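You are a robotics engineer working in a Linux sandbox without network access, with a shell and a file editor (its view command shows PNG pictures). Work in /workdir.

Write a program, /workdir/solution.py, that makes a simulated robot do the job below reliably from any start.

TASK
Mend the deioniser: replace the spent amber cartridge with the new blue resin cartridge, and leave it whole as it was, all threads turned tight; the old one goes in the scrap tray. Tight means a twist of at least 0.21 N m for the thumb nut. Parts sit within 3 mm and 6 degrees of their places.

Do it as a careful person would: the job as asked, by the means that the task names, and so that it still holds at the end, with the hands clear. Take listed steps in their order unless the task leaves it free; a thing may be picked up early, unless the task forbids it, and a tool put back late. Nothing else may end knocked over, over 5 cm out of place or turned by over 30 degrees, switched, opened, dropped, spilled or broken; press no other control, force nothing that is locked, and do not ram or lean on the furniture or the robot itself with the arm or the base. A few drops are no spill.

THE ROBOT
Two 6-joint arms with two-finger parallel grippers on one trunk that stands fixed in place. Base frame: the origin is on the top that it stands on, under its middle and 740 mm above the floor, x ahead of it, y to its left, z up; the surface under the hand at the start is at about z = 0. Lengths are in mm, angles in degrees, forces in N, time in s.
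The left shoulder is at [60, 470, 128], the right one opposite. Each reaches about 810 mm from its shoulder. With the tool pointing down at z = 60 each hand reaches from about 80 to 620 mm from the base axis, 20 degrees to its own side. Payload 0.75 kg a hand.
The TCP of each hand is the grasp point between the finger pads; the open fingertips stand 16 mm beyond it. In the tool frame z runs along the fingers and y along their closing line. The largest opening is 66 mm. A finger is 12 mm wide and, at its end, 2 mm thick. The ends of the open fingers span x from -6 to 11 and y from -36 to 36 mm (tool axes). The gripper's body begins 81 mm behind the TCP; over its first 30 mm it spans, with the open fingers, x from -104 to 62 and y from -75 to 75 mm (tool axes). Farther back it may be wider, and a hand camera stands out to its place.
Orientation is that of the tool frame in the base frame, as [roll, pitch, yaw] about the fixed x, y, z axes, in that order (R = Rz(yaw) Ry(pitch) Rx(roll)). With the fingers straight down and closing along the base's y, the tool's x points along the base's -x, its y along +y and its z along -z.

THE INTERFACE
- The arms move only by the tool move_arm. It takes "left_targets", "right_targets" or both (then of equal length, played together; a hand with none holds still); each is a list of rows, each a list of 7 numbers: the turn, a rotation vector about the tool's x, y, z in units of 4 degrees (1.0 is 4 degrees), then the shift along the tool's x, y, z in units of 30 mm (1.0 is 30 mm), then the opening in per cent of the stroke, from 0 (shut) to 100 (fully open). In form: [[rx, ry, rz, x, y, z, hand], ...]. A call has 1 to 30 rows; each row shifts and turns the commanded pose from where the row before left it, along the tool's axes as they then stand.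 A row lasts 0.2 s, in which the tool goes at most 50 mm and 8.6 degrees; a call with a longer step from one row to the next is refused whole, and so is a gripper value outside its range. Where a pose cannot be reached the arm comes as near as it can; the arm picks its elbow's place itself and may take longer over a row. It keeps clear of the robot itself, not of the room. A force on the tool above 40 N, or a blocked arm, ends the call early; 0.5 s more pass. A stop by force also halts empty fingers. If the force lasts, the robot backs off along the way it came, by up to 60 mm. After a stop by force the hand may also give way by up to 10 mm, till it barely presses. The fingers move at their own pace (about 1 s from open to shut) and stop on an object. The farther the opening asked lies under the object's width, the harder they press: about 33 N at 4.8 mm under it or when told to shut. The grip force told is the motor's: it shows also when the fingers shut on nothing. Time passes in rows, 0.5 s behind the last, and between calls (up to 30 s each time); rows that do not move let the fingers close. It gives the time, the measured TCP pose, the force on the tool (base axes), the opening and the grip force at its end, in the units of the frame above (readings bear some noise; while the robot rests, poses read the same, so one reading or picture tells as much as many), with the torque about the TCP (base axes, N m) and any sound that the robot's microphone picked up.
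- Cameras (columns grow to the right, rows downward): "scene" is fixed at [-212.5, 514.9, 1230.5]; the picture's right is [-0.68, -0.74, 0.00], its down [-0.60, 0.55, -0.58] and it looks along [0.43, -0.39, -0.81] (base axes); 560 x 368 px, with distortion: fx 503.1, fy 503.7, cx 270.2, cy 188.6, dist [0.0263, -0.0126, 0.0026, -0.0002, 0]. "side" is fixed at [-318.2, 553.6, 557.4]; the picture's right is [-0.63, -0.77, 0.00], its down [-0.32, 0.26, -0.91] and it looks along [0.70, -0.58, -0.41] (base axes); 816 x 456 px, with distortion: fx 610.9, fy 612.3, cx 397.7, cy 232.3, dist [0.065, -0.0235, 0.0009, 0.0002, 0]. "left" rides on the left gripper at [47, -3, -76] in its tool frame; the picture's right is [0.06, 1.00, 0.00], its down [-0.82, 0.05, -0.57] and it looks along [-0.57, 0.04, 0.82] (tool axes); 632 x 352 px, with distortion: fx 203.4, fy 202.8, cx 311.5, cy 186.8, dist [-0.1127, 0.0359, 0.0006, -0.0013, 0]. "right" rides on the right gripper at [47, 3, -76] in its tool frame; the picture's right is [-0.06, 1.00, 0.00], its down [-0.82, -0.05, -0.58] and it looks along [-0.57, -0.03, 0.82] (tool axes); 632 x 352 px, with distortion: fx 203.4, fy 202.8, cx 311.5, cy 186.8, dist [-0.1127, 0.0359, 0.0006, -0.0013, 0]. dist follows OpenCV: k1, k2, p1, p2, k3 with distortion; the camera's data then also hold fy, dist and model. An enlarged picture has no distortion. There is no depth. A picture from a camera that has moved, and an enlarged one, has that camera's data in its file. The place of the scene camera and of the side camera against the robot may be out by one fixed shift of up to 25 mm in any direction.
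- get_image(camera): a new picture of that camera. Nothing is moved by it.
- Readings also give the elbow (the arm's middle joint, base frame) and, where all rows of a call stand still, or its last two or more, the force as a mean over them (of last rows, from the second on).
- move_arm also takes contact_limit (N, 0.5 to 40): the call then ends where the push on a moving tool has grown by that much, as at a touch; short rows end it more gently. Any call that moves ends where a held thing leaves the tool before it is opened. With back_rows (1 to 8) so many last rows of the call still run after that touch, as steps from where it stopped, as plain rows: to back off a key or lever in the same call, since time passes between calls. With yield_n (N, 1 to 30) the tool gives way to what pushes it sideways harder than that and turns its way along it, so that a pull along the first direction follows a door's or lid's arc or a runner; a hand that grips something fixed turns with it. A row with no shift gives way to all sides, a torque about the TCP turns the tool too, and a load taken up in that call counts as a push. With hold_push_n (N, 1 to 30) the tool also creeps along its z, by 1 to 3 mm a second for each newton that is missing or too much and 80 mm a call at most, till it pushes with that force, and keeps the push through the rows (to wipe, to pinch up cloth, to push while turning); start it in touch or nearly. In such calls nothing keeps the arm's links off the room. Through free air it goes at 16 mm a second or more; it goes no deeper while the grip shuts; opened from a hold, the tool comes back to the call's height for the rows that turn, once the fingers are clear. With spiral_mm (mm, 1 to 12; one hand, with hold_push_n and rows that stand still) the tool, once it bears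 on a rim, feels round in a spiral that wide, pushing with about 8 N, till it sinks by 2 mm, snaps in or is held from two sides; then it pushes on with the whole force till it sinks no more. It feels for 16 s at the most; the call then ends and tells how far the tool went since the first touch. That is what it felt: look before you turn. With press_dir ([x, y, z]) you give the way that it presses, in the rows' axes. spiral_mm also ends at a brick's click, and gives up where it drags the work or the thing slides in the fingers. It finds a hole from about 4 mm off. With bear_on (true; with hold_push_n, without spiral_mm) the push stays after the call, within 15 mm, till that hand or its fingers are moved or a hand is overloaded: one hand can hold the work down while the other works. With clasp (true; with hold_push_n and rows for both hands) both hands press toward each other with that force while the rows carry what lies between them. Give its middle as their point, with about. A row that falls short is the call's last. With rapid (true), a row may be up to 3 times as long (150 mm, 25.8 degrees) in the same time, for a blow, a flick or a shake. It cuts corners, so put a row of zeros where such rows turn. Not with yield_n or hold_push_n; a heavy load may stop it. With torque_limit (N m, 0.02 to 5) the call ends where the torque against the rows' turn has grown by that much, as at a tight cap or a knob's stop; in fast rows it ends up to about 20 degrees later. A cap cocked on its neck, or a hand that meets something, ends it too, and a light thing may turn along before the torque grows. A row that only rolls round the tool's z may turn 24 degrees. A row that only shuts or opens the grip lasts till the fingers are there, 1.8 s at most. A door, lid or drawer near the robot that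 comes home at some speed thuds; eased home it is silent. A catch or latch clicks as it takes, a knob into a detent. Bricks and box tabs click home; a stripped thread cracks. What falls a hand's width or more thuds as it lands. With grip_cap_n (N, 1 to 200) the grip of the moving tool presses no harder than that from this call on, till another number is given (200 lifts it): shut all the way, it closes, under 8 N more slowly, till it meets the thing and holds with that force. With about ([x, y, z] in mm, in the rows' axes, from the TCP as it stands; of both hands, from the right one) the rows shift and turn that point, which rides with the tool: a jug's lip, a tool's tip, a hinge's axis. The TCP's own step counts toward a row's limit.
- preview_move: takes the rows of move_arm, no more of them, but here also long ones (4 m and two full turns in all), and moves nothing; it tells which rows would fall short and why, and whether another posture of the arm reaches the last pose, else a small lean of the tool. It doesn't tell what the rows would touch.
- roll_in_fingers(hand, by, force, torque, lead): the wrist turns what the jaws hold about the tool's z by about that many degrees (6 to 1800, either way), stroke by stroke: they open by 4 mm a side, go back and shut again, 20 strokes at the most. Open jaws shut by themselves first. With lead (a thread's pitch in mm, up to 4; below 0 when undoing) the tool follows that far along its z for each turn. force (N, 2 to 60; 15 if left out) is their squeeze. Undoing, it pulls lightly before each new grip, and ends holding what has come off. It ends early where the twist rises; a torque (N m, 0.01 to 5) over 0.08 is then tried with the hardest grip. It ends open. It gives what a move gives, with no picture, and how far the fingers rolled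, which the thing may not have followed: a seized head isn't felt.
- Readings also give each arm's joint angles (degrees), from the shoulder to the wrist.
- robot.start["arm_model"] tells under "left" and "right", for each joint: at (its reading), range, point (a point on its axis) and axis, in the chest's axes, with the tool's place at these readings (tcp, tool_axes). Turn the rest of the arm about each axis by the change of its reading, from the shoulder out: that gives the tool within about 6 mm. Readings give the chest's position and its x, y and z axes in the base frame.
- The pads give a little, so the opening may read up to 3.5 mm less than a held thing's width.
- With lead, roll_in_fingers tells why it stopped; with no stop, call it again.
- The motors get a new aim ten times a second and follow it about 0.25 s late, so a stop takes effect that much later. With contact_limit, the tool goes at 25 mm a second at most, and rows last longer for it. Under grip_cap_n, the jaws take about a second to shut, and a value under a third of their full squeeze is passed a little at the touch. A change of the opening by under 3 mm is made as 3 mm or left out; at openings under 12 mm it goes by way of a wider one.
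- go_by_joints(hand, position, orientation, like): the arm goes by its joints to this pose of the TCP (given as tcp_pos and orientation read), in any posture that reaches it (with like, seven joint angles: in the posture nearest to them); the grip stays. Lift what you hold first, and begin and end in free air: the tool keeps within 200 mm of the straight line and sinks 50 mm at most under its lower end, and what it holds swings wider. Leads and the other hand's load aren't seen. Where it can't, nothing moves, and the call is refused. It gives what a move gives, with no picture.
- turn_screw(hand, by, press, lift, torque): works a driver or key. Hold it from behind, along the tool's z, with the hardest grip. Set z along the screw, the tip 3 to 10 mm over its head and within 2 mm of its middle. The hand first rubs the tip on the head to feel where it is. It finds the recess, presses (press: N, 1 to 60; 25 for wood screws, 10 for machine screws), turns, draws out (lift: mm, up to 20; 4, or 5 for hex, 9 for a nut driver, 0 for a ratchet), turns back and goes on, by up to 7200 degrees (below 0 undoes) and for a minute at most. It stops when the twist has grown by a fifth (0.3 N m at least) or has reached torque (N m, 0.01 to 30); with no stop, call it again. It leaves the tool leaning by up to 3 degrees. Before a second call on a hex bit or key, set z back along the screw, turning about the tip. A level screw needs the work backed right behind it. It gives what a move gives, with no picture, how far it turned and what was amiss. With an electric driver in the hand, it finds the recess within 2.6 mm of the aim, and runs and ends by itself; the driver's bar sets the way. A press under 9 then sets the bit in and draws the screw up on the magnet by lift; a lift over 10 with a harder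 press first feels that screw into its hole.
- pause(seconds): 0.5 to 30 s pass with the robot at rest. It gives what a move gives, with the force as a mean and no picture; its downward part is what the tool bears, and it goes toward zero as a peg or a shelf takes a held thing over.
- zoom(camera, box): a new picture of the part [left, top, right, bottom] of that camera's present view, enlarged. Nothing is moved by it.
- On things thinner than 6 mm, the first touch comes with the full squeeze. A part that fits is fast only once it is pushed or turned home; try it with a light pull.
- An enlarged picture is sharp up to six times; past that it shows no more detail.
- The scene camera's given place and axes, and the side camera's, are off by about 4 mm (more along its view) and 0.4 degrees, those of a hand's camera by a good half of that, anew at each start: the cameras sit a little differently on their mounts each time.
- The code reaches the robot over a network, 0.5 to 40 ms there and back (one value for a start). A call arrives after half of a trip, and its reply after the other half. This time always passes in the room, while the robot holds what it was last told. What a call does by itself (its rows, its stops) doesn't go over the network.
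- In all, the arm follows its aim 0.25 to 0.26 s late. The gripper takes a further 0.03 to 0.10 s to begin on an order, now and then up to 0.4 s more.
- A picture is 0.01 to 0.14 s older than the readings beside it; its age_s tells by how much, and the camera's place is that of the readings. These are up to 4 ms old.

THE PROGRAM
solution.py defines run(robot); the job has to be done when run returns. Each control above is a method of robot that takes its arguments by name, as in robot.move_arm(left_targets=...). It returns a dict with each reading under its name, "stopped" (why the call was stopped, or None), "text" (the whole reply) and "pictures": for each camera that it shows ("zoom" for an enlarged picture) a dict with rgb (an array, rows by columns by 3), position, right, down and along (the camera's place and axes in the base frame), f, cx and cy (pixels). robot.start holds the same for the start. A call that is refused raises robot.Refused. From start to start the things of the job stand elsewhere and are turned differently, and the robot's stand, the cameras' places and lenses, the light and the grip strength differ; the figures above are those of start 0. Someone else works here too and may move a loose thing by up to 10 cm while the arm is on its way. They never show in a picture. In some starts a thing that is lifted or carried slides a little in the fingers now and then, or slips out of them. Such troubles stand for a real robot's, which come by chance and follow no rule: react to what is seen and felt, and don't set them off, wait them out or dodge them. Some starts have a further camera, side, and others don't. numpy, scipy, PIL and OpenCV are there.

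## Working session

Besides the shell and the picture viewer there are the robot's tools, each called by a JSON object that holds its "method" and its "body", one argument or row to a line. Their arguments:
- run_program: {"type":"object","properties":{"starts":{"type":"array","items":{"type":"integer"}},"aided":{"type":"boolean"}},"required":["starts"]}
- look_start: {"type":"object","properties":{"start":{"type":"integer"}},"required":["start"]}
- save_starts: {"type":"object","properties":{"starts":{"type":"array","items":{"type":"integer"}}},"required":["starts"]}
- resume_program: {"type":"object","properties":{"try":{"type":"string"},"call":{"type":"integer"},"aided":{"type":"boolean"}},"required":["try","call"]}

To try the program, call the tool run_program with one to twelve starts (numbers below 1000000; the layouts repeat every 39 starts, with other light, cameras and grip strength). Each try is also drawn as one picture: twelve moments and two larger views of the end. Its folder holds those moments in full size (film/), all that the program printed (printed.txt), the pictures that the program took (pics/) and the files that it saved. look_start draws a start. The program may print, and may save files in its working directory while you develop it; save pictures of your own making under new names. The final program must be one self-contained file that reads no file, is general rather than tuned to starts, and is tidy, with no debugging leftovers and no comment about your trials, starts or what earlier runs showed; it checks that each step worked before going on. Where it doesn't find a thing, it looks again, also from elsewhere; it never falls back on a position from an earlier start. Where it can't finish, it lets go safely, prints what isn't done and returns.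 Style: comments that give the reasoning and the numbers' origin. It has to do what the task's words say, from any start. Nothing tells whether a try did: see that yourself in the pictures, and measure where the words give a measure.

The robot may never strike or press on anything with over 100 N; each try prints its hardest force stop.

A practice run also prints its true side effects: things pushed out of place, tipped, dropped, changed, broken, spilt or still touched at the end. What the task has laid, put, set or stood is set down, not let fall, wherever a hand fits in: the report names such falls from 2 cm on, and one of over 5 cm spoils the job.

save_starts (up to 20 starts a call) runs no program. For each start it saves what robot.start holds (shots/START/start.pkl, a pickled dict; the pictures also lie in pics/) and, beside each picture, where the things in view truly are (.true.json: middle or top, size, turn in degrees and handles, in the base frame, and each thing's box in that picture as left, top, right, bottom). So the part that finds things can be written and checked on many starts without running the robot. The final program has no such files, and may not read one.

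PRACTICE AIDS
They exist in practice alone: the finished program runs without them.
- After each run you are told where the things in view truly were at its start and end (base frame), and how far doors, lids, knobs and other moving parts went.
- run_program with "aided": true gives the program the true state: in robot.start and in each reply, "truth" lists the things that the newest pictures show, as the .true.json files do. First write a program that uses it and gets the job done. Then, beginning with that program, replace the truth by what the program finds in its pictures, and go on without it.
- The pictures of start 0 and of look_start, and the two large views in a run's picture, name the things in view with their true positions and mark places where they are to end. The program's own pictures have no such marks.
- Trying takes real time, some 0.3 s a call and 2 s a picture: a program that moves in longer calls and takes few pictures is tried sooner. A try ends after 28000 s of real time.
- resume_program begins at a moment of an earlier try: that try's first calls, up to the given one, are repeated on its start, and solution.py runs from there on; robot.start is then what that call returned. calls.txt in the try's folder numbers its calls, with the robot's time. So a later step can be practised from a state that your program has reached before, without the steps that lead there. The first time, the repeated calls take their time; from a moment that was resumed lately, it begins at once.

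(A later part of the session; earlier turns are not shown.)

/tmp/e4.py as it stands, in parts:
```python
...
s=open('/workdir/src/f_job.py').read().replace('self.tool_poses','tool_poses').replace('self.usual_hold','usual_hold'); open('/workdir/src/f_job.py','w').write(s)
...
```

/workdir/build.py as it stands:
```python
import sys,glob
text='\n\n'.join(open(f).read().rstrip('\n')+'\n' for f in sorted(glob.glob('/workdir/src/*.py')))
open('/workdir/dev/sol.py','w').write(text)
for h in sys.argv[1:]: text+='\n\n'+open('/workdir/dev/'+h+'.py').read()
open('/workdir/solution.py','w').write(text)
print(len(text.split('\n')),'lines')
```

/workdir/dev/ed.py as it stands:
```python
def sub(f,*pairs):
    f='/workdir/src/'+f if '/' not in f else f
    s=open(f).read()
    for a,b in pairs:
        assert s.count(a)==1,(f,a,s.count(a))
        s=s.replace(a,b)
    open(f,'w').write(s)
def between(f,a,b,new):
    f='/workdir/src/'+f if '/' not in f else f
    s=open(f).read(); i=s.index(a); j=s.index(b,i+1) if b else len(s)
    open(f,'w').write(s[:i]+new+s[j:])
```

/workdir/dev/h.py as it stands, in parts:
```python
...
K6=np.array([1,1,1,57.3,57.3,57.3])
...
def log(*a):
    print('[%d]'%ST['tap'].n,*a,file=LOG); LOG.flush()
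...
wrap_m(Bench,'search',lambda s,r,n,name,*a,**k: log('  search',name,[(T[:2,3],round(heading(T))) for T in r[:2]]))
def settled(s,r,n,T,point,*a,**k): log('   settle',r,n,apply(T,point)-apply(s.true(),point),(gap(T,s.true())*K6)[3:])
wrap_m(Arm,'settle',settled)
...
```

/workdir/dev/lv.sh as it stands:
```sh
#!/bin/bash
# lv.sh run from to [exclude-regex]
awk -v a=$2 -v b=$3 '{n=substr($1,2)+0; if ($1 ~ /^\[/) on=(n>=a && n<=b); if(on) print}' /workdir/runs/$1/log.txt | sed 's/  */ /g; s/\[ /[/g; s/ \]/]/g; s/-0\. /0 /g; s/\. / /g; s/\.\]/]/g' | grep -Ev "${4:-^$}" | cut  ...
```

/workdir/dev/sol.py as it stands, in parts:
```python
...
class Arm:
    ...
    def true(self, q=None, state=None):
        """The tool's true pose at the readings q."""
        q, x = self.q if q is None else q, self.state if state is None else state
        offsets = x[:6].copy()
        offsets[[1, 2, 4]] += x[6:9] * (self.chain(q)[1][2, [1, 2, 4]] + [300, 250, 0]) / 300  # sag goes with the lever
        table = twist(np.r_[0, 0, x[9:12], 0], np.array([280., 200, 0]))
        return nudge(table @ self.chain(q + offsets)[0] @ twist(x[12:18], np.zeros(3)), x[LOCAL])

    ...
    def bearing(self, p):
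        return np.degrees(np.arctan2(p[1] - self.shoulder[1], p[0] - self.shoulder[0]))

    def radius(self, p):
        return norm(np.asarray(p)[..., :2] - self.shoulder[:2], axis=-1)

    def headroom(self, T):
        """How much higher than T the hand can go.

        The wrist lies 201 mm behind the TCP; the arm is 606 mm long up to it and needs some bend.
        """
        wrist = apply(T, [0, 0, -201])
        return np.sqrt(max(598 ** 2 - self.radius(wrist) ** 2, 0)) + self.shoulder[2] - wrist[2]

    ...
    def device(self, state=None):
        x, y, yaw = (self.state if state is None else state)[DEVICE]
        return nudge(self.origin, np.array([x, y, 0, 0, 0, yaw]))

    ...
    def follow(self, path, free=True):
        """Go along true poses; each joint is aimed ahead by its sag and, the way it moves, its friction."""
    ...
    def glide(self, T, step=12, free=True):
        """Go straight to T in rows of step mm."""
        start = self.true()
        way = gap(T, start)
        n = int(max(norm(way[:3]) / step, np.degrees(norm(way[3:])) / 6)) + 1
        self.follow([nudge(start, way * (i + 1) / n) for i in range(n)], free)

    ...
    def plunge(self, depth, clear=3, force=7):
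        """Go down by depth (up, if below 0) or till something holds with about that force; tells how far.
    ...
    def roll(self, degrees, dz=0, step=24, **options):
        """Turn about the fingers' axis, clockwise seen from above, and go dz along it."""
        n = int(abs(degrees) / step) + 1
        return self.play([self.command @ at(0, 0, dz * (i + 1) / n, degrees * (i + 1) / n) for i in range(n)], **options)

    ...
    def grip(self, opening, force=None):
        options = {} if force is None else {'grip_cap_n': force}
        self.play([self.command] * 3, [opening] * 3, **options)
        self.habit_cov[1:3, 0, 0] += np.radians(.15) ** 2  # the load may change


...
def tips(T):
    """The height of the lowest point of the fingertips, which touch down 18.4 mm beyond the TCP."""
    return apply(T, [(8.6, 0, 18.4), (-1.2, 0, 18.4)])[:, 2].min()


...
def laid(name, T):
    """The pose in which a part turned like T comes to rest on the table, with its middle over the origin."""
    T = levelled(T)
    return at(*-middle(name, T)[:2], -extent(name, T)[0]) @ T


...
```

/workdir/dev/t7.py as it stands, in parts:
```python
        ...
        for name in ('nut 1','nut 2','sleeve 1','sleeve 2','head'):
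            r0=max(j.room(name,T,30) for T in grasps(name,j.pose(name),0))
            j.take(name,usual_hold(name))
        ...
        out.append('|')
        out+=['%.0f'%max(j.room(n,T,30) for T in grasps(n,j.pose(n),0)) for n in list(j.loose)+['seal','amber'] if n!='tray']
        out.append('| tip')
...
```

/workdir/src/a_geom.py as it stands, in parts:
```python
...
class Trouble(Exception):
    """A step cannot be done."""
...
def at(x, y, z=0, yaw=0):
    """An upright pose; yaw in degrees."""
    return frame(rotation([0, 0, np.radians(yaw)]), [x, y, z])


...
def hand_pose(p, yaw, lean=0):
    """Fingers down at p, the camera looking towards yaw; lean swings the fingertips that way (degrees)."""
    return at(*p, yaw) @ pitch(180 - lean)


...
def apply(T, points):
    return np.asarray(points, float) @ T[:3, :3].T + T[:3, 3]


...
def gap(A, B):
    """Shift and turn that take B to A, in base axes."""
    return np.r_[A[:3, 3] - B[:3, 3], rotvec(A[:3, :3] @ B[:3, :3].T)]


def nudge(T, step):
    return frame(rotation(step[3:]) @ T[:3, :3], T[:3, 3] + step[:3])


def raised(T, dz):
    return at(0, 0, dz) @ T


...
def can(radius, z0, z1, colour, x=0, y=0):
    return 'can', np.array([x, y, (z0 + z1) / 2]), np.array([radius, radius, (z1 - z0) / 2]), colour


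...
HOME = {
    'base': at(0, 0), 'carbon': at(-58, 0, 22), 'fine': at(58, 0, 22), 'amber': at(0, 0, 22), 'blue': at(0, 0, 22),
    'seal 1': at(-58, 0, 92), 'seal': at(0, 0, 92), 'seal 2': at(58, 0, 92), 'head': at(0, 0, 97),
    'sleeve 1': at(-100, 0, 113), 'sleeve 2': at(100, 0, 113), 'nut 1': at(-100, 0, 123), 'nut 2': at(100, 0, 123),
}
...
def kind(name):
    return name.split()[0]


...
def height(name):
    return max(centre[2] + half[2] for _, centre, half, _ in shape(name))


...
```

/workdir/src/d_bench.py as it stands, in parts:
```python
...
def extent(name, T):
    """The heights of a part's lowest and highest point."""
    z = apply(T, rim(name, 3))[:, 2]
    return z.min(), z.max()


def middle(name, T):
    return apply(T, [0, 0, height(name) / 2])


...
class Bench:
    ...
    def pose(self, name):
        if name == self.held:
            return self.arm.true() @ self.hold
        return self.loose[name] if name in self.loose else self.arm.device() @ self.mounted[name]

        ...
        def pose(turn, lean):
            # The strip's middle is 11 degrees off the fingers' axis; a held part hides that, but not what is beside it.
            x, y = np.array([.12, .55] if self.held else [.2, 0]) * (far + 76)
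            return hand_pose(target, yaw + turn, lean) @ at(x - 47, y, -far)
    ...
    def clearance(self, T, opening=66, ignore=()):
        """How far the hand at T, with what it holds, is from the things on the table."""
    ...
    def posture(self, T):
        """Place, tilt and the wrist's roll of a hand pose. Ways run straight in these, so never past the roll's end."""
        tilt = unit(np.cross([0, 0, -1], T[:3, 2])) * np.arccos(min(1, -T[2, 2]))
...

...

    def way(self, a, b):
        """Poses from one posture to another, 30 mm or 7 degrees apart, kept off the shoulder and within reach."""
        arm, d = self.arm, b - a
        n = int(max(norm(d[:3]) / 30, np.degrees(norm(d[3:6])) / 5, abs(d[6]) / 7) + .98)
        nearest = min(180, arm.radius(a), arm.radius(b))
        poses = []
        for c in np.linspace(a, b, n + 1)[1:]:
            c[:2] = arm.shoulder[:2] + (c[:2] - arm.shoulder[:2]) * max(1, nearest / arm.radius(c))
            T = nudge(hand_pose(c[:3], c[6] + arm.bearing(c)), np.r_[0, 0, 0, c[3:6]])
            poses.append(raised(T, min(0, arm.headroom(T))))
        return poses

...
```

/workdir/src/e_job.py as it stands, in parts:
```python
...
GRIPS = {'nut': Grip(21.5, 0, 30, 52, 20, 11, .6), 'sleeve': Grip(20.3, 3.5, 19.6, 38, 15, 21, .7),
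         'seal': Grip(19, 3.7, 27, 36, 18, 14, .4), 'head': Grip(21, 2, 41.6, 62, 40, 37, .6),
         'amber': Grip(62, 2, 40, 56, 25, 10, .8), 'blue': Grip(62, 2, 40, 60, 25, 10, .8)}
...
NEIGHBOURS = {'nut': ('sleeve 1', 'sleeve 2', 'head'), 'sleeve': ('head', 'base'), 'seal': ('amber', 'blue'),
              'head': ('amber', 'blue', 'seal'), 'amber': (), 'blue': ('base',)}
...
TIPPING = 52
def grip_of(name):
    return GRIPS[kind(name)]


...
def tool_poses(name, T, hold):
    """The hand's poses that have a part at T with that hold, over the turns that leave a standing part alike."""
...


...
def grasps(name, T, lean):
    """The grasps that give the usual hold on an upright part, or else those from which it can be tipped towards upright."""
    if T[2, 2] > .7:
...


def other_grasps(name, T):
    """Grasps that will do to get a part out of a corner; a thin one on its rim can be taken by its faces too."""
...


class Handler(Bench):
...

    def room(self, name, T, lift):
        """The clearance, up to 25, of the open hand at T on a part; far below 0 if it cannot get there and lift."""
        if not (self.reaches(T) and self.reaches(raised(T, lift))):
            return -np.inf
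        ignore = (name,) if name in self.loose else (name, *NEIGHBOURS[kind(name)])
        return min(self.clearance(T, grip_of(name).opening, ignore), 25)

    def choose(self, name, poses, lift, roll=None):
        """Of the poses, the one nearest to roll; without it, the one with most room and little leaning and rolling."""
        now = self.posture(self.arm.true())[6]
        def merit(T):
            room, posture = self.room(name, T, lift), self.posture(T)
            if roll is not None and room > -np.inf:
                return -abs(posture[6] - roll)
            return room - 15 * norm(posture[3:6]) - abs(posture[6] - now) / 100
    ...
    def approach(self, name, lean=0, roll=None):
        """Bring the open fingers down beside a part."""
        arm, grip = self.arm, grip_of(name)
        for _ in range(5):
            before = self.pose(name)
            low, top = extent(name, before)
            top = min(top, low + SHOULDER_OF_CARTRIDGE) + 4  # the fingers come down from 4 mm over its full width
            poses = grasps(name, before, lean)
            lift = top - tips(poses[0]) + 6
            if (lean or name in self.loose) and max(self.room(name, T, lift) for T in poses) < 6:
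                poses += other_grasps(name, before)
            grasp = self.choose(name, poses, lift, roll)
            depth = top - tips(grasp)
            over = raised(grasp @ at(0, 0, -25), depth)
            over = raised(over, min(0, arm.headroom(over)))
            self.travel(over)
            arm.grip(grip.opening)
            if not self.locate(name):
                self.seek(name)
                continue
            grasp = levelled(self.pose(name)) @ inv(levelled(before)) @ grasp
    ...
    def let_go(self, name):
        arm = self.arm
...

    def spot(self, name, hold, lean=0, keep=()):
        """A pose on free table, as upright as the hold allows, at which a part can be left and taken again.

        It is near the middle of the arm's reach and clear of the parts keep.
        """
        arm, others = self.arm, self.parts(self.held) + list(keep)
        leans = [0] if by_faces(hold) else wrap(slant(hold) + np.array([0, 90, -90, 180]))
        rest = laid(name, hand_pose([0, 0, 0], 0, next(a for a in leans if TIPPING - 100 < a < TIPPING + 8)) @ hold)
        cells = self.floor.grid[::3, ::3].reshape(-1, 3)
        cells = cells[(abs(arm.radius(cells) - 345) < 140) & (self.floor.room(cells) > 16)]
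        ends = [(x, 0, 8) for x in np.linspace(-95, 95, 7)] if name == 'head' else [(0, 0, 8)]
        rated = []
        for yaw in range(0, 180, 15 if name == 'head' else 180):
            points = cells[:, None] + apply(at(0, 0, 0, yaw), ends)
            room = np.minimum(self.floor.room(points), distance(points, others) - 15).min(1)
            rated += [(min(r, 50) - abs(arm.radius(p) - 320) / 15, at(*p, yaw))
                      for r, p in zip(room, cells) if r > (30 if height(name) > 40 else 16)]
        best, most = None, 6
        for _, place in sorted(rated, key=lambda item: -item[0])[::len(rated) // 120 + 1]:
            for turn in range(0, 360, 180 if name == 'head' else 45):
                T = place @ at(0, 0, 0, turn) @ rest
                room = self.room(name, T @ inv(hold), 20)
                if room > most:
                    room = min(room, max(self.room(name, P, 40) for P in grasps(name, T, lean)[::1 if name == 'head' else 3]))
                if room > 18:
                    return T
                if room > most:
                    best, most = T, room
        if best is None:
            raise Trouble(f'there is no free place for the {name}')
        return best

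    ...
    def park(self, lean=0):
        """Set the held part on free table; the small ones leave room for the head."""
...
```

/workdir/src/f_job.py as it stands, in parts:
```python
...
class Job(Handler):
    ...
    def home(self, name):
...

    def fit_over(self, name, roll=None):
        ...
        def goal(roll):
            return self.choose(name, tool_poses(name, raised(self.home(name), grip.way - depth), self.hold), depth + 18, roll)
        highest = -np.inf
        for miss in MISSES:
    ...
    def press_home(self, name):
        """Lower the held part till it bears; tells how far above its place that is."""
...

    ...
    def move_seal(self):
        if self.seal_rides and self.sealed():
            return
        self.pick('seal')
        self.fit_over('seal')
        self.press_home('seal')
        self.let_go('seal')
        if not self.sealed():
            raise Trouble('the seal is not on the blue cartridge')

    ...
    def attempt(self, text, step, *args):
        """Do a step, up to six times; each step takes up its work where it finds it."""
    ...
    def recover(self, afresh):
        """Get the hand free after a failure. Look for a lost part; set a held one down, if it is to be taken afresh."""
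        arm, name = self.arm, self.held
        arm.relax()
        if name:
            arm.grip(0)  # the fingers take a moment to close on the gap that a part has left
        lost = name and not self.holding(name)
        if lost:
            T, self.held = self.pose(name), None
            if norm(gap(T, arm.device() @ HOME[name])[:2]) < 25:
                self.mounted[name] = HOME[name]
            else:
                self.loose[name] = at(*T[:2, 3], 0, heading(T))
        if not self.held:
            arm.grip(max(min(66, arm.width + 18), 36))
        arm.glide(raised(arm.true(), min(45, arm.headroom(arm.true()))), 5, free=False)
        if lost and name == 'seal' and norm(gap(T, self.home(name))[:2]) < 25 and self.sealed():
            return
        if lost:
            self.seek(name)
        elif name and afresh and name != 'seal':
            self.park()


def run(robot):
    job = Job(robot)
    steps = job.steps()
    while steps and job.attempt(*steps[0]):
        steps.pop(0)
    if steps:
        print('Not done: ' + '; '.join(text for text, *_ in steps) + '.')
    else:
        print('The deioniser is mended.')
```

{"method": "resume_program", "body": {
  "try": "041_start25",
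  "call": 273,
  "aided": true
}}

```text
start 25: the program ran to its end; ended at 437 s after 29 calls; force stops 0; side effects: di seal1 is still touched; picture: runs/043_start25/film.png
truly, at the start (base frame, mm): deioniser base middle [219.0, 152.0, 67.0], turned -87.0 degrees; carbon cartridge middle [217.0, 210.0, 64.0], turned -87.0 degrees; blue resin cartridge middle [280.0, 390.0, 42.0], turned 61.0 degrees; fine filter cartridge middle [222.0, 94.0, 64.0], turned -87.0 degrees; deioniser head middle [219.0, 152.0, 105.0], turned -87.0 degrees; pressure sleeve middle [215.0, 252.0, 118.0], turned -87.0 degrees; pressure sleeve middle [224.0, 52.0, 118.0], turned -87.0 degrees; thumb nut middle [215.0, 252.0, 131.0], turned -87.0 degrees; thumb nut middle [224.0, 52.0, 131.0], turned -87.0 degrees; spent amber cartridge middle [219.0, 152.0, 64.0], turned -87.0 degrees; spent tray top [276.0, -123.0, 4.0], turned -82.0 degrees; sonde body middle [340.0, -480.0, 38.0], turned -90.0 degrees; sealing ring middle [215.0, -480.0, 16.0], turned -90.0 degrees; battery middle [248.0, -355.0, 30.0], turned -90.0 degrees; leaflet middle [474.0, 270.0, 133.0], turned -90.0 degrees; seal rest middle [215.0, -480.0, 7.0], turned -90.0 degrees
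truly, at the end (base frame, mm): deioniser base middle [219.0, 152.0, 67.0], turned -87.0 degrees; carbon cartridge middle [217.0, 210.0, 64.0], turned -87.0 degrees; cartridge seal middle [217.0, 210.0, 95.0], turned -87.0 degrees; blue resin cartridge middle [280.0, 390.0, 42.0], turned 61.0 degrees; cartridge seal middle [282.0, 391.0, 103.0], turned -148.0 degrees; fine filter cartridge middle [222.0, 95.0, 64.0], turned -87.0 degrees; cartridge seal middle [222.0, 95.0, 95.0], turned -88.0 degrees; deioniser head middle [107.0, 172.0, 8.0], turned 90.0 degrees; pressure sleeve middle [35.0, 220.0, 5.0], turned 16.0 degrees; pressure sleeve middle [284.0, 305.0, 5.0], turned -59.0 degrees; thumb nut middle [36.0, 137.0, 8.0], turned 85.0 degrees; thumb nut middle [283.0, 483.0, 8.0], turned 14.0 degrees; spent amber cartridge middle [219.0, 152.0, 64.0], turned -87.0 degrees; spent tray top [276.0, -123.0, 4.0], turned -82.0 degrees; leaflet middle [474.0, 270.0, 133.0], turned -90.0 degrees; hose coupling middle [122.0, 600.0, 6.0], turned -90.0 degrees
0 hold [ 2.   0.3 18. ] seal err [-1.7  0.3 -0.9] [-0.2 -0.7  1. ] [-0.  -0.7  1. ] [-0.4 -0.7  1.6] [-0.1 -0.7  1.1] cur [-0.5 -0.7  1. ]
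60 hold [ 2.   0.1 18.7] seal err [-1.  -1.1 -1.2] [ 0.4 -0.8  1.2] [ 0.5 -0.7  1.2] [ 0.4 -0.8  1.3] [ 0.6 -0.7  1. ] cur [ 0.2 -0.9  1.2]
-60 hold [ 2.   0.3 18.8] seal err [-1.3  1.6  0.2] [ 0.1  0.  -0.2] [ 0.3 -0.1 -0.2] [ 0.1  0.  -0.2] [ 0.4 -0.1 -0.5] cur [-0.2  0.1 -0.2]
120 hold [ 2.   0.2 19.7] seal err [ 1.1 -1.6  0.2] [ 0.4  0.3 -0.1] [ 0.4  0.4 -0.1] [ 0.3  0.3 -0.1] [ 0.4  0.4 -0.1] cur [ 0.3  0.3 -0.1]
-120 hold [ 2.   0.4 19.6] seal err [-0.3  1.3  0.3] [ 0.9  0.7 -0.2] [ 1.1  0.5 -0.2] [ 1.   0.7 -0.3] [ 1.2  0.5 -0.5] cur [ 0.7  0.8 -0.2]
real 32 s cpu 9
```

```bash
cd /workdir; cp -r src dev/bak/src_043; python - <<'E'
import sys; sys.path.insert(0,'dev')
from ed import *
between('d_bench.py','    def way(self, a, b):',None,'''    def posed(self, posture, z):
        """The hand's pose with that posture at the height z, or as high as the arm reaches there."""
        T = nudge(hand_pose([*posture[:2], z], posture[6] + self.arm.bearing(posture)), np.r_[0, 0, 0, posture[3:6]])
        return raised(T, min(0, self.arm.headroom(T)))

    def lowest(self, posture, least):
        """The height, from least upwards, at which the hand clears everything by 20 mm, or else by as much as it can."""
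        rooms = []
        for z in least + np.arange(0, 300, 15):
            T = self.posed(posture, z)
            room = self.clearance(T, self.arm.width) if self.floor else 20
            if self.held:
                room = min(room, extent(self.held, T @ self.hold)[0] + 5)
            if room >= 20:
                return z
            rooms.append((room, -z))
        if max(rooms)[0] < 3:
            raise Trouble('there is no free way for the hand')
        return -max(rooms)[1]

    def travel(self, T):
        """Go to T over what is in the way. A part is carried low, so that it has not far to fall."""
        arm = self.arm
        a, b = self.posture(arm.true()), self.posture(T)
        d, nearest = b - a, min(180, arm.radius(a), arm.radius(b))  # keep off the arm's own foot
        stations = np.linspace(a, b, int(max(norm(d[:2]) / 30, np.degrees(norm(d[3:6])) / 5, abs(d[6]) / 7)) + 2)
        for c in stations[1:-1]:
            c[:2] = arm.shoulder[:2] + (c[:2] - arm.shoulder[:2]) * max(1, nearest / arm.radius(c))
            c[2] = self.lowest(c, (min if self.held else max)(a[2], b[2]))
        z = stations[:, 2]
        z[:] = np.minimum(np.maximum.accumulate(z), np.maximum.accumulate(z[::-1])[::-1])  # no dips on the way
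        path = []
        for p, q in zip(stations, stations[1:]):  # up before a step across, down after it
            levels = np.linspace(p[2], q[2], int(abs(q[2] - p[2]) / 30 + 1.95))
            path += [self.posed(p, z) for z in levels[1:]] + [self.posed(q, q[2])] if q[2] > p[2] else [self.posed(q, z) for z in levels]
        arm.follow(path)
''')
sub('e_job.py',
("""        It is near the middle of the arm's reach and clear of the parts keep.
""","""        It is near the part's home and the middle of the arm's reach, and clear of the parts keep.
"""),
("""        rated = []
""","""        # A short way counts for most; then comes room from the table's clutter, into which a part could roll.
        merit = (np.minimum(self.floor.room(cells), 120) / 8 - abs(arm.radius(cells) - 320) / 15
                 - norm(cells - (arm.device() @ HOME[name])[:3, 3] * [1, 1, 0], axis=1) / 8)
        rated = []
"""),
("""            rated += [(min(r, 50) - abs(arm.radius(p) - 320) / 15, at(*p, yaw))
                      for r, p in zip(room, cells) if r > (30 if height(name) > 40 else 16)]
""","""            rated += [(min(r, 45) + m, at(*p, yaw)) for r, m, p in zip(room, merit, cells) if r > (30 if height(name) > 40 else 16)]
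"""))
sub('f_job.py',
("""        self.press_home('seal')
        self.let_go('seal')
""","""        if self.press_home('seal') > 3.5:
            raise Trouble('the seal is cocked on the spigot')
        self.let_go('seal')
"""),
("""        elif name and afresh and name != 'seal':
            self.park()
""","""        elif name and afresh:
            self.park()

    def withdraw(self):
        \"\"\"Give up: leave a held part on free table, or else on what is below it, and take the hand clear.\"\"\"
        arm = self.arm
        self.attempt('set down what is held', lambda: self.held and self.park())
        if self.held:
            while arm.plunge(20, 3, 5) > 19:
                pass
            self.let_go(self.held)
        arm.grip(max(arm.width, GRIPS['nut'].opening))
        arm.glide(raised(arm.true(), min(60, arm.headroom(arm.true()))))
"""),
("""        print('Not done: ' + '; '.join(text for text, *_ in steps) + '.')
""","""        print('Not done: ' + '; '.join(text for text, *_ in steps) + '.')
        job.attempt('let go', job.withdraw)
"""))
sub('/workdir/dev/h.py',
("""def settled(s,r,n,T,point,*a,**k): log('   settle',r,n,apply(T,point)-apply(s.true(),point),(gap(T,s.true())*K6)[3:])""",
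"""TN={'nut':'thumb nut','sleeve':'pressure','seal':'cartridge seal','head':'deioniser head','amber':'amber','blue':'blue','tray':'tray'}
def truth(name,near=None):
    c=[np.array(t.get('centre',t.get('top')),float) for t in ST['tap'].last.get('truth',[]) if name in t['name']]
    return None if not c else c[0] if near is None else min(c,key=lambda p:norm(p-near))
def terr(name):
    j=ST['job']; p=middle(name,j.pose(name)); t=truth(TN[kind(name)],p)
    return '' if t is None else 'terr %s'%(j.arm.true()[:3,:3].T@(p-t))
def settled(s,r,n,T,point,*a,**k): log('   settle',r,n,apply(T,point)-apply(s.true(),point),(gap(T,s.true())*K6)[3:],terr(ST['job'].held) if ST['job'].held else '')"""))
E
cat > dev/t8.py <<'E'
from t7 import *
import matplotlib; 
E
rm dev/t8.py; python build.py; sed -i 's/ or int(f.split.*<35: continue/ or int(f.split("\/")[3][:3])<35: continue/' dev/t7.py; cd dev; time python t7.py
```

```text
1690 lines
27 22 22 25 25 25 | 25 25 22 25 25 19 25 17 | tip 11/90 20/0 23/90 18/0 20/180 9/90 11s
25 22 22 25 25 25 | 25 19 25 18 20 20 25 17 | tip 21/90 25/0 NONE 11/0 NONE NONE 17s
23 22 22 25 25 25 | 25 23 25 19 24 25 25 17 | tip 19/90 25/0 25/90 25/0 22/180 12/90 7s
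10 22 22 25 25 25 | 24 25 25 25 25 18 25 17 | tip 21/90 25/0 25/90 25/0 25/180 25/90 5s
9 22 22 25 25 25 | 25 24 23 25 25 19 25 17 | tip 18/90 25/0 25/90 25/0 23/180 NONE 11s
8 22 22 25 25 25 | 25 24 25 25 25 25 25 17 | tip 18/90 25/0 18/90 17/0 22/180 NONE 10s
3 22 22 25 25 25 | 25 21 25 25 25 20 25 17 | tip 25/90 23/0 22/90 20/0 19/180 NONE 7s
2 22 22 25 25 25 | 25 25 25 25 25 25 25 17 | tip 20/90 25/0 25/90 25/0 18/180 9/90 8s
17 22 22 25 25 25 | 25 25 25 25 25 4 25 17 | tip 20/90 22/0 20/90 25/0 23/180 20/90 4s
15 22 22 25 25 25 | 25 22 25 25 25 20 25 17 | tip 20/90 25/0 21/90 22/0 18/180 15/90 6s
14 22 22 25 25 25 | 25 25 25 15 25 18 25 17 | tip 19/90 20/0 22/90 23/0 25/180 25/90 4s
13 22 22 25 25 25 | 25 25 25 25 14 23 25 17 | tip 23/90 25/0 24/90 22/0 20/180 10/90 8s
12 22 22 25 25 25 | 25 25 25 25 18 20 25 17 | tip 21/90 20/0 19/90 25/0 19/180 10/90 7s
11 22 22 25 25 25 | 25 24 25 25 25 25 25 17 | tip 20/90 25/0 19/90 22/0 25/180 NONE 6s
5 22 22 25 25 25 | 25 24 25 14 25 25 25 17 | tip 20/90 25/0 25/90 25/0 25/180 18/90 4s
19 22 22 25 25 25 | 25 25 25 25 25 16 25 17 | tip 17/90 25/0 23/90 19/0 21/180 NONE 9s
16 22 22 25 25 25 | 25 25 25 25 24 25 25 17 | tip 20/90 25/0 22/90 22/0 19/180 15/90 7s
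1 22 22 25 25 25 | 25 25 25 25 25 21 25 17 | tip 21/90 20/0 19/90 19/0 25/180 9/90 7s
real	2m20.932s
user	2m20.:00s
sys	0m0.019s
```

```bash
cd /workdir; python - <<'E'
import sys; sys.path.insert(0,'dev')
from ed import *
sub('e_job.py',
("""    def room(self, name, T, lift):
""","""    def room(self, name, T, lift, ignore=()):
"""),
("""        ignore = (name,) if name in self.loose else (name, *NEIGHBOURS[kind(name)])
        return min(self.clearance(T, grip_of(name).opening, ignore), 25)

    def choose(self, name, poses, lift, roll=None):
""","""        return min(self.clearance(T, grip_of(name).opening, (name, *ignore)), 25)

    def choose(self, name, poses, lift, roll=None, ignore=()):
"""),
("room, posture = self.room(name, T, lift), self.posture(T)","room, posture = self.room(name, T, lift, ignore), self.posture(T)"),
("""            poses = grasps(name, before, lean)
            lift = top - tips(poses[0]) + 6
            if (lean or name in self.loose) and max(self.room(name, T, lift) for T in poses) < 6:
                poses += other_grasps(name, before)
            grasp = self.choose(name, poses, lift, roll)
""","""            poses, ignore = grasps(name, before, lean), NEIGHBOURS[kind(name)] * (name in self.mounted)
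            lift = top - tips(poses[0]) + 6
            if (lean or name in self.loose) and max(self.room(name, T, lift, ignore) for T in poses) < 6:
                poses += other_grasps(name, before)
            grasp = self.choose(name, poses, lift, roll, ignore)
"""),
("""        rest = laid(name, hand_pose([0, 0, 0], 0, next(a for a in leans if TIPPING - 100 < a < TIPPING + 8)) @ hold)
""","""        down = next(a for a in leans if TIPPING - 100 < a < TIPPING + 8)
        rest = laid(name, hand_pose([0, 0, 0], 0, down) @ hold)
"""),
("""                if room > most:
                    room = min(room, max(self.room(name, P, 40) for P in grasps(name, T, lean)[::1 if name == 'head' else 3]))
""","""                if room > most:
                    again = max(self.room(name, P, 40) for P in grasps(name, T, lean)[::1 if name == 'head' else 3])
                    # Tipping is a gain even if the part has to be moved once more before the next one.
                    room = min(room, max(again, 6 + room / 10) if down < TIPPING - 85 else again)
"""))
sub('f_job.py',
("""            return self.choose(name, tool_poses(name, raised(self.home(name), grip.way - depth), self.hold), depth + 18, roll)
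""","""            poses = tool_poses(name, raised(self.home(name), grip.way - depth), self.hold)
            return self.choose(name, poses, depth + 18, roll, NEIGHBOURS[kind(name)])
"""))
sub('/workdir/dev/t7.py',("r0=max(j.room(name,T,30) for","r0=max(j.room(name,T,30,NEIGHBOURS[kind(name)]) for"),("max(j.room(n,T,30) for T","max(j.room(n,T,30,NEIGHBOURS[kind(n)]*(n in j.mounted)) for T"))
E
python build.py; (cd dev; python t7.py > ../v/t7.txt 2>&1 &) ; echo '{"draw":0}' > dev/cfg.json; sleep 150; cat v/t7.txt; python build.py h
```

```text
1693 lines
1805 lines
```

```bash
cd /workdir; sleep 30; cat v/t7.txt
```

```text
(no output)
```

{"method": "run_program", "body": {
  "starts": [69,72,77,64],
  "aided": true
}}

```text
start 69: the program ran to its end; ended at 1127 s after 800 calls; force stops 1, the hardest at 40 N; side effects: none; picture: runs/044_start69/film.png
truly, at the start (base frame, mm): deioniser base middle [413.0, 181.0, 67.0], turned -88.0 degrees; carbon cartridge middle [411.0, 239.0, 64.0], turned -88.0 degrees; blue resin cartridge middle [303.0, 136.0, 42.0], turned 34.0 degrees; fine filter cartridge middle [415.0, 123.0, 64.0], turned -88.0 degrees; deioniser head middle [413.0, 181.0, 105.0], turned -88.0 degrees; pressure sleeve middle [409.0, 281.0, 118.0], turned -88.0 degrees; pressure sleeve middle [417.0, 81.0, 118.0], turned -88.0 degrees; thumb nut middle [409.0, 281.0, 131.0], turned -88.0 degrees; thumb nut middle [417.0, 81.0, 131.0], turned -88.0 degrees; spent amber cartridge middle [413.0, 181.0, 64.0], turned -88.0 degrees; spent tray top [240.0, -35.0, 4.0], turned -122.0 degrees; scrap tray middle [240.0, -35.0, 12.0], turned -122.0 degrees; oxygen probe middle [270.0, -235.0, 37.0], turned -90.0 degrees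; leaflet middle [574.0, 202.0, 133.0], turned -90.0 degrees; turbidity probe middle [315.0, -235.0, 37.0], turned -90.0 degrees; acidity probe middle [360.0, -235.0, 37.0], turned -90.0 degrees
truly, at the end (base frame, mm): deioniser base middle [413.0, 181.0, 67.0], turned -88.0 degrees; carbon cartridge middle [411.0, 239.0, 64.0], turned -87.0 degrees; blue resin cartridge middle [412.0, 181.0, 64.0], turned 51.0 degrees; fine filter cartridge middle [415.0, 123.0, 64.0], turned -88.0 degrees; deioniser head middle [413.0, 181.0, 105.0], turned -88.0 degrees; pressure sleeve middle [409.0, 281.0, 118.0], turned -91.0 degrees; pressure sleeve middle [416.0, 82.0, 118.0], turned -86.0 degrees; thumb nut middle [409.0, 281.0, 131.0], turned -55.0 degrees; thumb nut middle [96.0, -352.0, 15.0], turned 49.0 degrees; spent amber cartridge middle [218.0, -7.0, 46.0], turned -122.0 degrees; spent tray top [239.0, -35.0, 4.0], turned -122.0 degrees; sealing ring middle [265.0, -430.0, 16.0], turned -90.0 degrees; battery middle [298.0, -305.0, 30.0], turned -90.0 degrees; battery middle [252.0, -305.0, 30.0], turned -90.0 degrees; seal rest middle [265.0, -430.0, 7.0], turned -90.0 degrees; sonde body middle [390.0, -430.0, 38.0], turned -90.0 degrees
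1@21 2@114 3@220 4@243 5@265 6@290 7@326 8@357 9@392 10@394 11@430 12@467 13@504 14@604 Trying to screw on the nut 2: the nut 2 is not between the fingers.
Trying to screw on the nut 2: the nut 2 was not found again.
Trying to screw on the nut 2: stopped in row 25 (left hand): the force on the tool passed its limit at 40 N (the readings are from after the stop); the commanded pose is now the measured one.
Trying to screw on the nut 2: the nut 2 was not found again.
Trying to screw on the nut 2: the nut 2 was not found again.
Trying to screw on the nut 2: the nut 2 was not found again.
FAILED screw on the nut 2
real 865 s cpu 117

start 72: the program ran to its end; ended at 956 s after 757 calls; force stops 0; side effects: none; picture: runs/044_start72/film.png
truly, at the start (base frame, mm): deioniser base middle [316.0, 161.0, 67.0], turned -91.0 degrees; carbon cartridge middle [316.0, 219.0, 64.0], turned -91.0 degrees; blue resin cartridge middle [211.0, 44.0, 42.0], turned -170.0 degrees; fine filter cartridge middle [315.0, 103.0, 64.0], turned -91.0 degrees; deioniser head middle [316.0, 161.0, 105.0], turned -91.0 degrees; pressure sleeve middle [317.0, 261.0, 118.0], turned -91.0 degrees; pressure sleeve middle [315.0, 61.0, 118.0], turned -91.0 degrees; thumb nut middle [317.0, 261.0, 131.0], turned -91.0 degrees; thumb nut middle [315.0, 61.0, 131.0], turned -91.0 degrees; spent amber cartridge middle [316.0, 161.0, 64.0], turned -91.0 degrees; spent tray top [182.0, -98.0, 4.0], turned -83.0 degrees; sonde body middle [340.0, -480.0, 38.0], turned -90.0 degrees; leaflet middle [531.0, 181.0, 133.0], turned -92.0 degrees; sealing ring middle [215.0, -480.0, 16.0], turned -90.0 degrees; battery middle [248.0, -355.0, 30.0], turned -90.0 degrees; battery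 middle [202.0, -355.0, 30.0], turned -90.0 degrees
truly, at the end (base frame, mm): deioniser base middle [311.0, 161.0, 67.0], turned -93.0 degrees; carbon cartridge middle [314.0, 219.0, 64.0], turned -93.0 degrees; blue resin cartridge middle [311.0, 161.0, 64.0], turned -128.0 degrees; fine filter cartridge middle [309.0, 103.0, 64.0], turned -92.0 degrees; deioniser head middle [311.0, 161.0, 105.0], turned -92.0 degrees; pressure sleeve middle [316.0, 261.0, 118.0], turned -91.0 degrees; pressure sleeve middle [307.0, 62.0, 118.0], turned -95.0 degrees; thumb nut middle [316.0, 261.0, 131.0], turned -175.0 degrees; thumb nut middle [306.0, 61.0, 130.0], turned 149.0 degrees; spent amber cartridge middle [146.0, -92.0, 46.0], turned -127.0 degrees; spent tray top [182.0, -98.0, 4.0], turned -83.0 degrees; leaflet middle [531.0, 181.0, 133.0], turned -92.0 degrees; sonde body middle [340.0, -480.0, 38.0], turned -90.0 degrees; sealing ring middle [215.0, -480.0, 16.0], turned -90.0 degrees; battery middle [248.0, -355.0, 30.0], turned -90.0 degrees; battery middle [202.0, -355.0, 30.0], turned -90.0 degrees
1@20 2@112 3@214 4@237 5@259 6@285 7@322 8@348 9@382 10@384 11@420 12@454 13@492 14@592 15@693 16@755 17@757 real 795 s cpu 33

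start 77: the program ran to its end; ended at 994 s after 775 calls; force stops 0; side effects: none; picture: runs/044_start77/film.png
truly, at the start (base frame, mm): deioniser base middle [341.0, 152.0, 67.0], turned -119.0 degrees; carbon cartridge middle [370.0, 203.0, 64.0], turned -119.0 degrees; blue resin cartridge middle [237.0, 359.0, 42.0], turned -58.0 degrees; fine filter cartridge middle [313.0, 102.0, 64.0], turned -119.0 degrees; deioniser head middle [341.0, 152.0, 105.0], turned -119.0 degrees; pressure sleeve middle [390.0, 240.0, 118.0], turned -119.0 degrees; pressure sleeve middle [292.0, 65.0, 118.0], turned -119.0 degrees; thumb nut middle [390.0, 240.0, 131.0], turned -119.0 degrees; thumb nut middle [292.0, 65.0, 131.0], turned -119.0 degrees; spent amber cartridge middle [341.0, 152.0, 64.0], turned -119.0 degrees; spent tray top [354.0, -93.0, 4.0], turned -98.0 degrees; sonde body middle [340.0, -480.0, 38.0], turned -90.0 degrees; battery middle [248.0, -355.0, 30.0], turned -90.0 degrees; sealing ring middle [215.0, -480.0, 16.0], turned -90.0 degrees; battery middle [202.0, -355.0, 30.0], turned -90.0 degrees; seal rest middle [215.0, -480.0, 7.0], turned -90.0 degrees
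truly, at the end (base frame, mm): deioniser base middle [339.0, 154.0, 67.0], turned -119.0 degrees; carbon cartridge middle [367.0, 205.0, 64.0], turned -119.0 degrees; blue resin cartridge middle [339.0, 154.0, 64.0], turned -73.0 degrees; fine filter cartridge middle [311.0, 104.0, 64.0], turned -119.0 degrees; deioniser head middle [339.0, 155.0, 105.0], turned 61.0 degrees; pressure sleeve middle [387.0, 242.0, 118.0], turned -105.0 degrees; pressure sleeve middle [290.0, 67.0, 118.0], turned -130.0 degrees; thumb nut middle [387.0, 242.0, 131.0], turned 79.0 degrees; thumb nut middle [290.0, 67.0, 131.0], turned -115.0 degrees; spent amber cartridge middle [328.0, -80.0, 46.0], turned -112.0 degrees; spent tray top [354.0, -93.0, 4.0], turned -98.0 degrees; leaflet middle [570.0, 113.0, 133.0], turned -93.0 degrees; sonde body middle [340.0, -480.0, 38.0], turned -90.0 degrees; battery middle [248.0, -355.0, 30.0], turned -90.0 degrees; sealing ring middle [215.0, -480.0, 16.0], turned -90.0 degrees; battery middle [202.0, -355.0, 30.0], turned -90.0 degrees
1@20 2@114 3@214 4@240 5@264 6@288 7@325 8@353 9@385 10@387 11@427 12@463 13@501 14@600 15@709 16@773 17@775 real 812 s cpu 38

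start 64: the program ran to its end; ended at 1198 s after 973 calls; force stops 0; side effects: none; picture: runs/044_start64/film.png
truly, at the start (base frame, mm): deioniser base middle [219.0, 152.0, 67.0], turned -87.0 degrees; carbon cartridge middle [217.0, 210.0, 64.0], turned -87.0 degrees; blue resin cartridge middle [280.0, 390.0, 42.0], turned 61.0 degrees; fine filter cartridge middle [222.0, 94.0, 64.0], turned -87.0 degrees; deioniser head middle [219.0, 152.0, 105.0], turned -87.0 degrees; pressure sleeve middle [215.0, 252.0, 118.0], turned -87.0 degrees; pressure sleeve middle [224.0, 52.0, 118.0], turned -87.0 degrees; thumb nut middle [215.0, 252.0, 131.0], turned -87.0 degrees; thumb nut middle [224.0, 52.0, 131.0], turned -87.0 degrees; spent amber cartridge middle [219.0, 152.0, 64.0], turned -87.0 degrees; spent tray top [276.0, -123.0, 4.0], turned -82.0 degrees; leaflet middle [474.0, 270.0, 133.0], turned -90.0 degrees; sonde body middle [340.0, -480.0, 38.0], turned -90.0 degrees; sealing ring middle [215.0, -480.0, 16.0], turned -90.0 degrees; battery middle [248.0, -355.0, 30.0], turned -90.0 degrees; seal rest middle [215.0, -480.0, 7.0], turned -90.0 degrees
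truly, at the end (base frame, mm): deioniser base middle [219.0, 152.0, 67.0], turned -88.0 degrees; carbon cartridge middle [216.0, 210.0, 64.0], turned -88.0 degrees; blue resin cartridge middle [219.0, 152.0, 64.0], turned 18.0 degrees; fine filter cartridge middle [222.0, 94.0, 64.0], turned -88.0 degrees; deioniser head middle [219.0, 152.0, 105.0], turned 92.0 degrees; pressure sleeve middle [215.0, 252.0, 118.0], turned 156.0 degrees; pressure sleeve middle [223.0, 53.0, 118.0], turned -13.0 degrees; thumb nut middle [215.0, 252.0, 131.0], turned 7.0 degrees; thumb nut middle [223.0, 52.0, 131.0], turned -171.0 degrees; spent amber cartridge middle [240.0, -121.0, 46.0], turned -96.0 degrees; spent tray top [276.0, -123.0, 4.0], turned -82.0 degrees; sonde body middle [340.0, -480.0, 38.0], turned -90.0 degrees; sealing ring middle [215.0, -480.0, 16.0], turned -90.0 degrees; battery middle [248.0, -355.0, 30.0], turned -90.0 degrees; leaflet middle [474.0, 270.0, 133.0], turned -90.0 degrees; seal rest middle [215.0, -480.0, 7.0], turned -90.0 degrees
1@20 2@118 3@214 4@240 5@262 6@289 Trying to move the seal to the blue cartridge: the seal is cocked on the spigot.
Trying to move the seal to the blue cartridge: the seal does not go onto its place.
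7@522 8@553 9@585 10@587 11@628 12@667 13@704 14@800 15@906 16@971 17@973 real 914 s cpu 51
```

```bash
cd /workdir; cat v/t7.txt; dev/lv.sh 044_start69 604 660 "^ File|\^\^|^ self|^ try" | head -60; grep -n "XX\|!!" runs/044_start69/log.txt | cut -c1-200
```

```text
27 22 22 25 25 25 | 25 25 25 25 17 21 25 17 | tip 9/90 22/0 11/90 15/0 7/180 -103/90 22s
25 22 22 25 25 25 | 25 19 16 17 13 19 25 17 | tip 10/90 20/0 NONE 12/0 NONE -inf/90 24s
23 22 22 25 25 25 | 25 25 24 25 25 25 25 17 | tip 25/90 19/0 18/90 25/0 21/180 -3/90 9s
10 22 22 25 25 25 | 24 25 25 25 25 25 25 17 | tip 20/90 25/0 19/90 25/0 20/180 11/90 7s
9 22 22 25 25 25 | 25 24 25 25 25 25 25 17 | tip 19/90 25/0 22/90 25/0 21/180 -40/90 10s
8 22 22 25 25 25 | 25 22 25 22 25 25 25 17 | tip 20/90 19/0 18/90 15/0 16/180 8/90 17s
3 22 22 25 25 25 | 25 21 25 25 25 20 25 17 | tip 20/90 23/0 16/90 20/0 15/180 -32/90 14s
2 22 22 25 25 25 | 25 25 25 25 25 25 25 17 | tip 22/90 25/0 19/90 25/0 18/180 10/90 9s
17 22 22 25 25 25 | 25 25 25 25 25 18 25 17 | tip 25/90 20/0 21/90 25/0 21/180 11/90 8s
15 22 22 25 25 25 | 25 25 25 25 25 20 25 17 | tip 20/90 25/0 20/90 22/0 18/180 13/90 7s
14 22 22 25 25 25 | 25 25 25 23 25 18 25 17 | tip 20/90 20/0 15/90 23/0 15/180 -inf/90 18s
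13 22 22 25 25 25 | 25 25 25 25 25 25 25 17 | tip 24/90 25/0 25/90 25/0 20/180 10/90 7s
12 22 22 25 25 25 | 25 25 25 25 18 20 25 17 | tip 21/90 20/0 19/90 25/0 19/180 10/90 9s
11 22 22 25 25 25 | 25 25 25 25 25 25 25 17 | tip 22/90 20/0 21/90 21/0 18/180 -10/90 7s
5 22 22 25 25 25 | 25 25 25 25 25 21 25 17 | tip 21/90 23/0 19/90 25/0 19/180 16/90 9s
19 22 22 25 25 25 | 25 25 25 25 25 24 25 17 | tip 17/90 25/0 19/90 23/0 22/180 -inf/90 11s
16 22 22 25 25 25 | 25 25 25 25 25 25 25 17 | tip 20/90 25/0 25/90 25/0 18/180 20/90 6s
1 22 22 25 25 25 | 25 25 25 25 25 21 25 17 | tip 17/90 20/0 23/90 20/0 19/180 -40/90 13s
[604] sight [0 0.1 0.3 0 0 -0] sc 0.87/557 True 
[604] ex nut 1 [0.1 0.1 0.4 0 0.3 -0] sc 0.97/215 
[604] seated nut 1 True [-0.1 0.1 0.4 -0.3 0 -0]
[604] == STEP 14 run_down nut 2
[605] travel [201.2 114 63.4] roll -118 r 382 err [-1.5 -0.9 -0.1 -0.5 0.5 0]
[608] ex nut 2 [-0.2 1 0 0 0 0] sc 0.98/215 
[610] settle True 1 [0.2 0 1.1] [-0.2 0 -0.5] 
[611] plunge 16.8 of 16.3 n1 Fz 0.7 z 21.0
[613] grip 0 20 w 29.1 19.0 dev [63 -225.7 21.1]
[615] ex nut 2 [0.3 -0.5 0 0 0 -0] sc 0.84/109 
[617] ex nut 2 [0 -0.2 -0.4 0.1 0.3 0] sc 0.84/106 
[617] hold nut 2 [-0.5 0.6 21.4] [0.8 0.3] True
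[619] travel [428.8 99.7 171.3] roll 138 r 522 err [0.8 3.7 -3.8 0.6 0.1 1.3]
[621] ex nut 2 [0.2 0 -0.6 -0.7 0 0] sc 0.94/175 
[621] hold nut 2 [-0.4 0.3 22] [0.1 0.2] True
[621] sight [0.1 -0.3 -0.3 -0.1 0 -0] sc 0.94/452 True 
[625] settle True 3 [-0.4 0.4 -1.7] [-0.2 0 0.4] terr [-7 -12.5 1.1]
[633] plunge 8.7 of 12.4 n8 Fz 9.9 z 154.1
[634] grip 0 20 w 29.1 19.6 dev [104 3.2 154]
[636] roll 138 q7 4.6 M 0.05 F [0.2 -0.1 -1] dev [106.5 3.3 156] 
[638] roll 138 q7 -133.3 M 0.06 F [3.3 -3.7 0] dev [107.2 5 158] 
[640] !! None ['heard: thud']
[644] settle False 3 [0.6 -0.4 -0.8] [0.4 -0.1 -1] 
[645] grip 0 20 w 7.1 28.6 dev [99.2 0.2 149.2]
[646] XX Traceback (most recent call last):
 if not self.stroke(name, min(left, sweep), GRIPS['nut'].force, torque_limit=.15) or left < sweep + 10:
 raise Trouble(f'the {name} is not between the fingers')
<run_path>.Trouble: the nut 2 is not between the fingers

[647] TRUTH deioniser [413 181 67] y-88 t0| carbon ca [411 239 64] y-87 t0| blue resi [412 181 64] y51 t0| fine filt [415 123 64] y-88 t0| deioniser [413 181 105] y-88 t0
[652] travel [428.9 87.9 193] roll -131 r 530 err [-1.4 0.5 2.3 -0.1 -0.1 -0.2]
[655] sight [0 0 0 0 0 0] sc 0.62/407 True first 0.62/407 moved [0 0 0]
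[655] ex nut 2 [0.1 0.2 0 0 0 -0] sc 0.17/37 
[656] travel [390.5 186.1 256.5] roll 43 r 435 err [-0.5 0.8 3 -0.3 -0.1 0.4]
[657] sight [-0.1 0 0 0 0 0] sc 0.80/249 True 
[658] travel [431.7 88 209.7] roll 48 r 532 err [-2.1 -0.5 -1.4 0.1 -0.1 -0.3]
[660] sight [-0.2 0.1 -0.1 0 0 0.1] sc 0.74/479 True 
[660] ex nut 2 [0.1 0.9 -0.5 -0.3 0 -0] sc 0.36/67 of 2 first 0.36 total None
344:[640] !! None ['heard: thud']
347:[646] XX Traceback (most recent call last):
399:[692] XX Traceback (most recent call last):
420:[697] !! stopped in row 25 (left hand): the force on the tool passed its limit at 40 N (the readings are from after the stop); the commanded pose is now the measured one []
421:[697] XX le "solution.py", line 1291, in pick
470:[730] XX Traceback (most recent call last):
522:[766] XX Traceback (most recent call last):
572:[799] XX Traceback (most recent call last):
```

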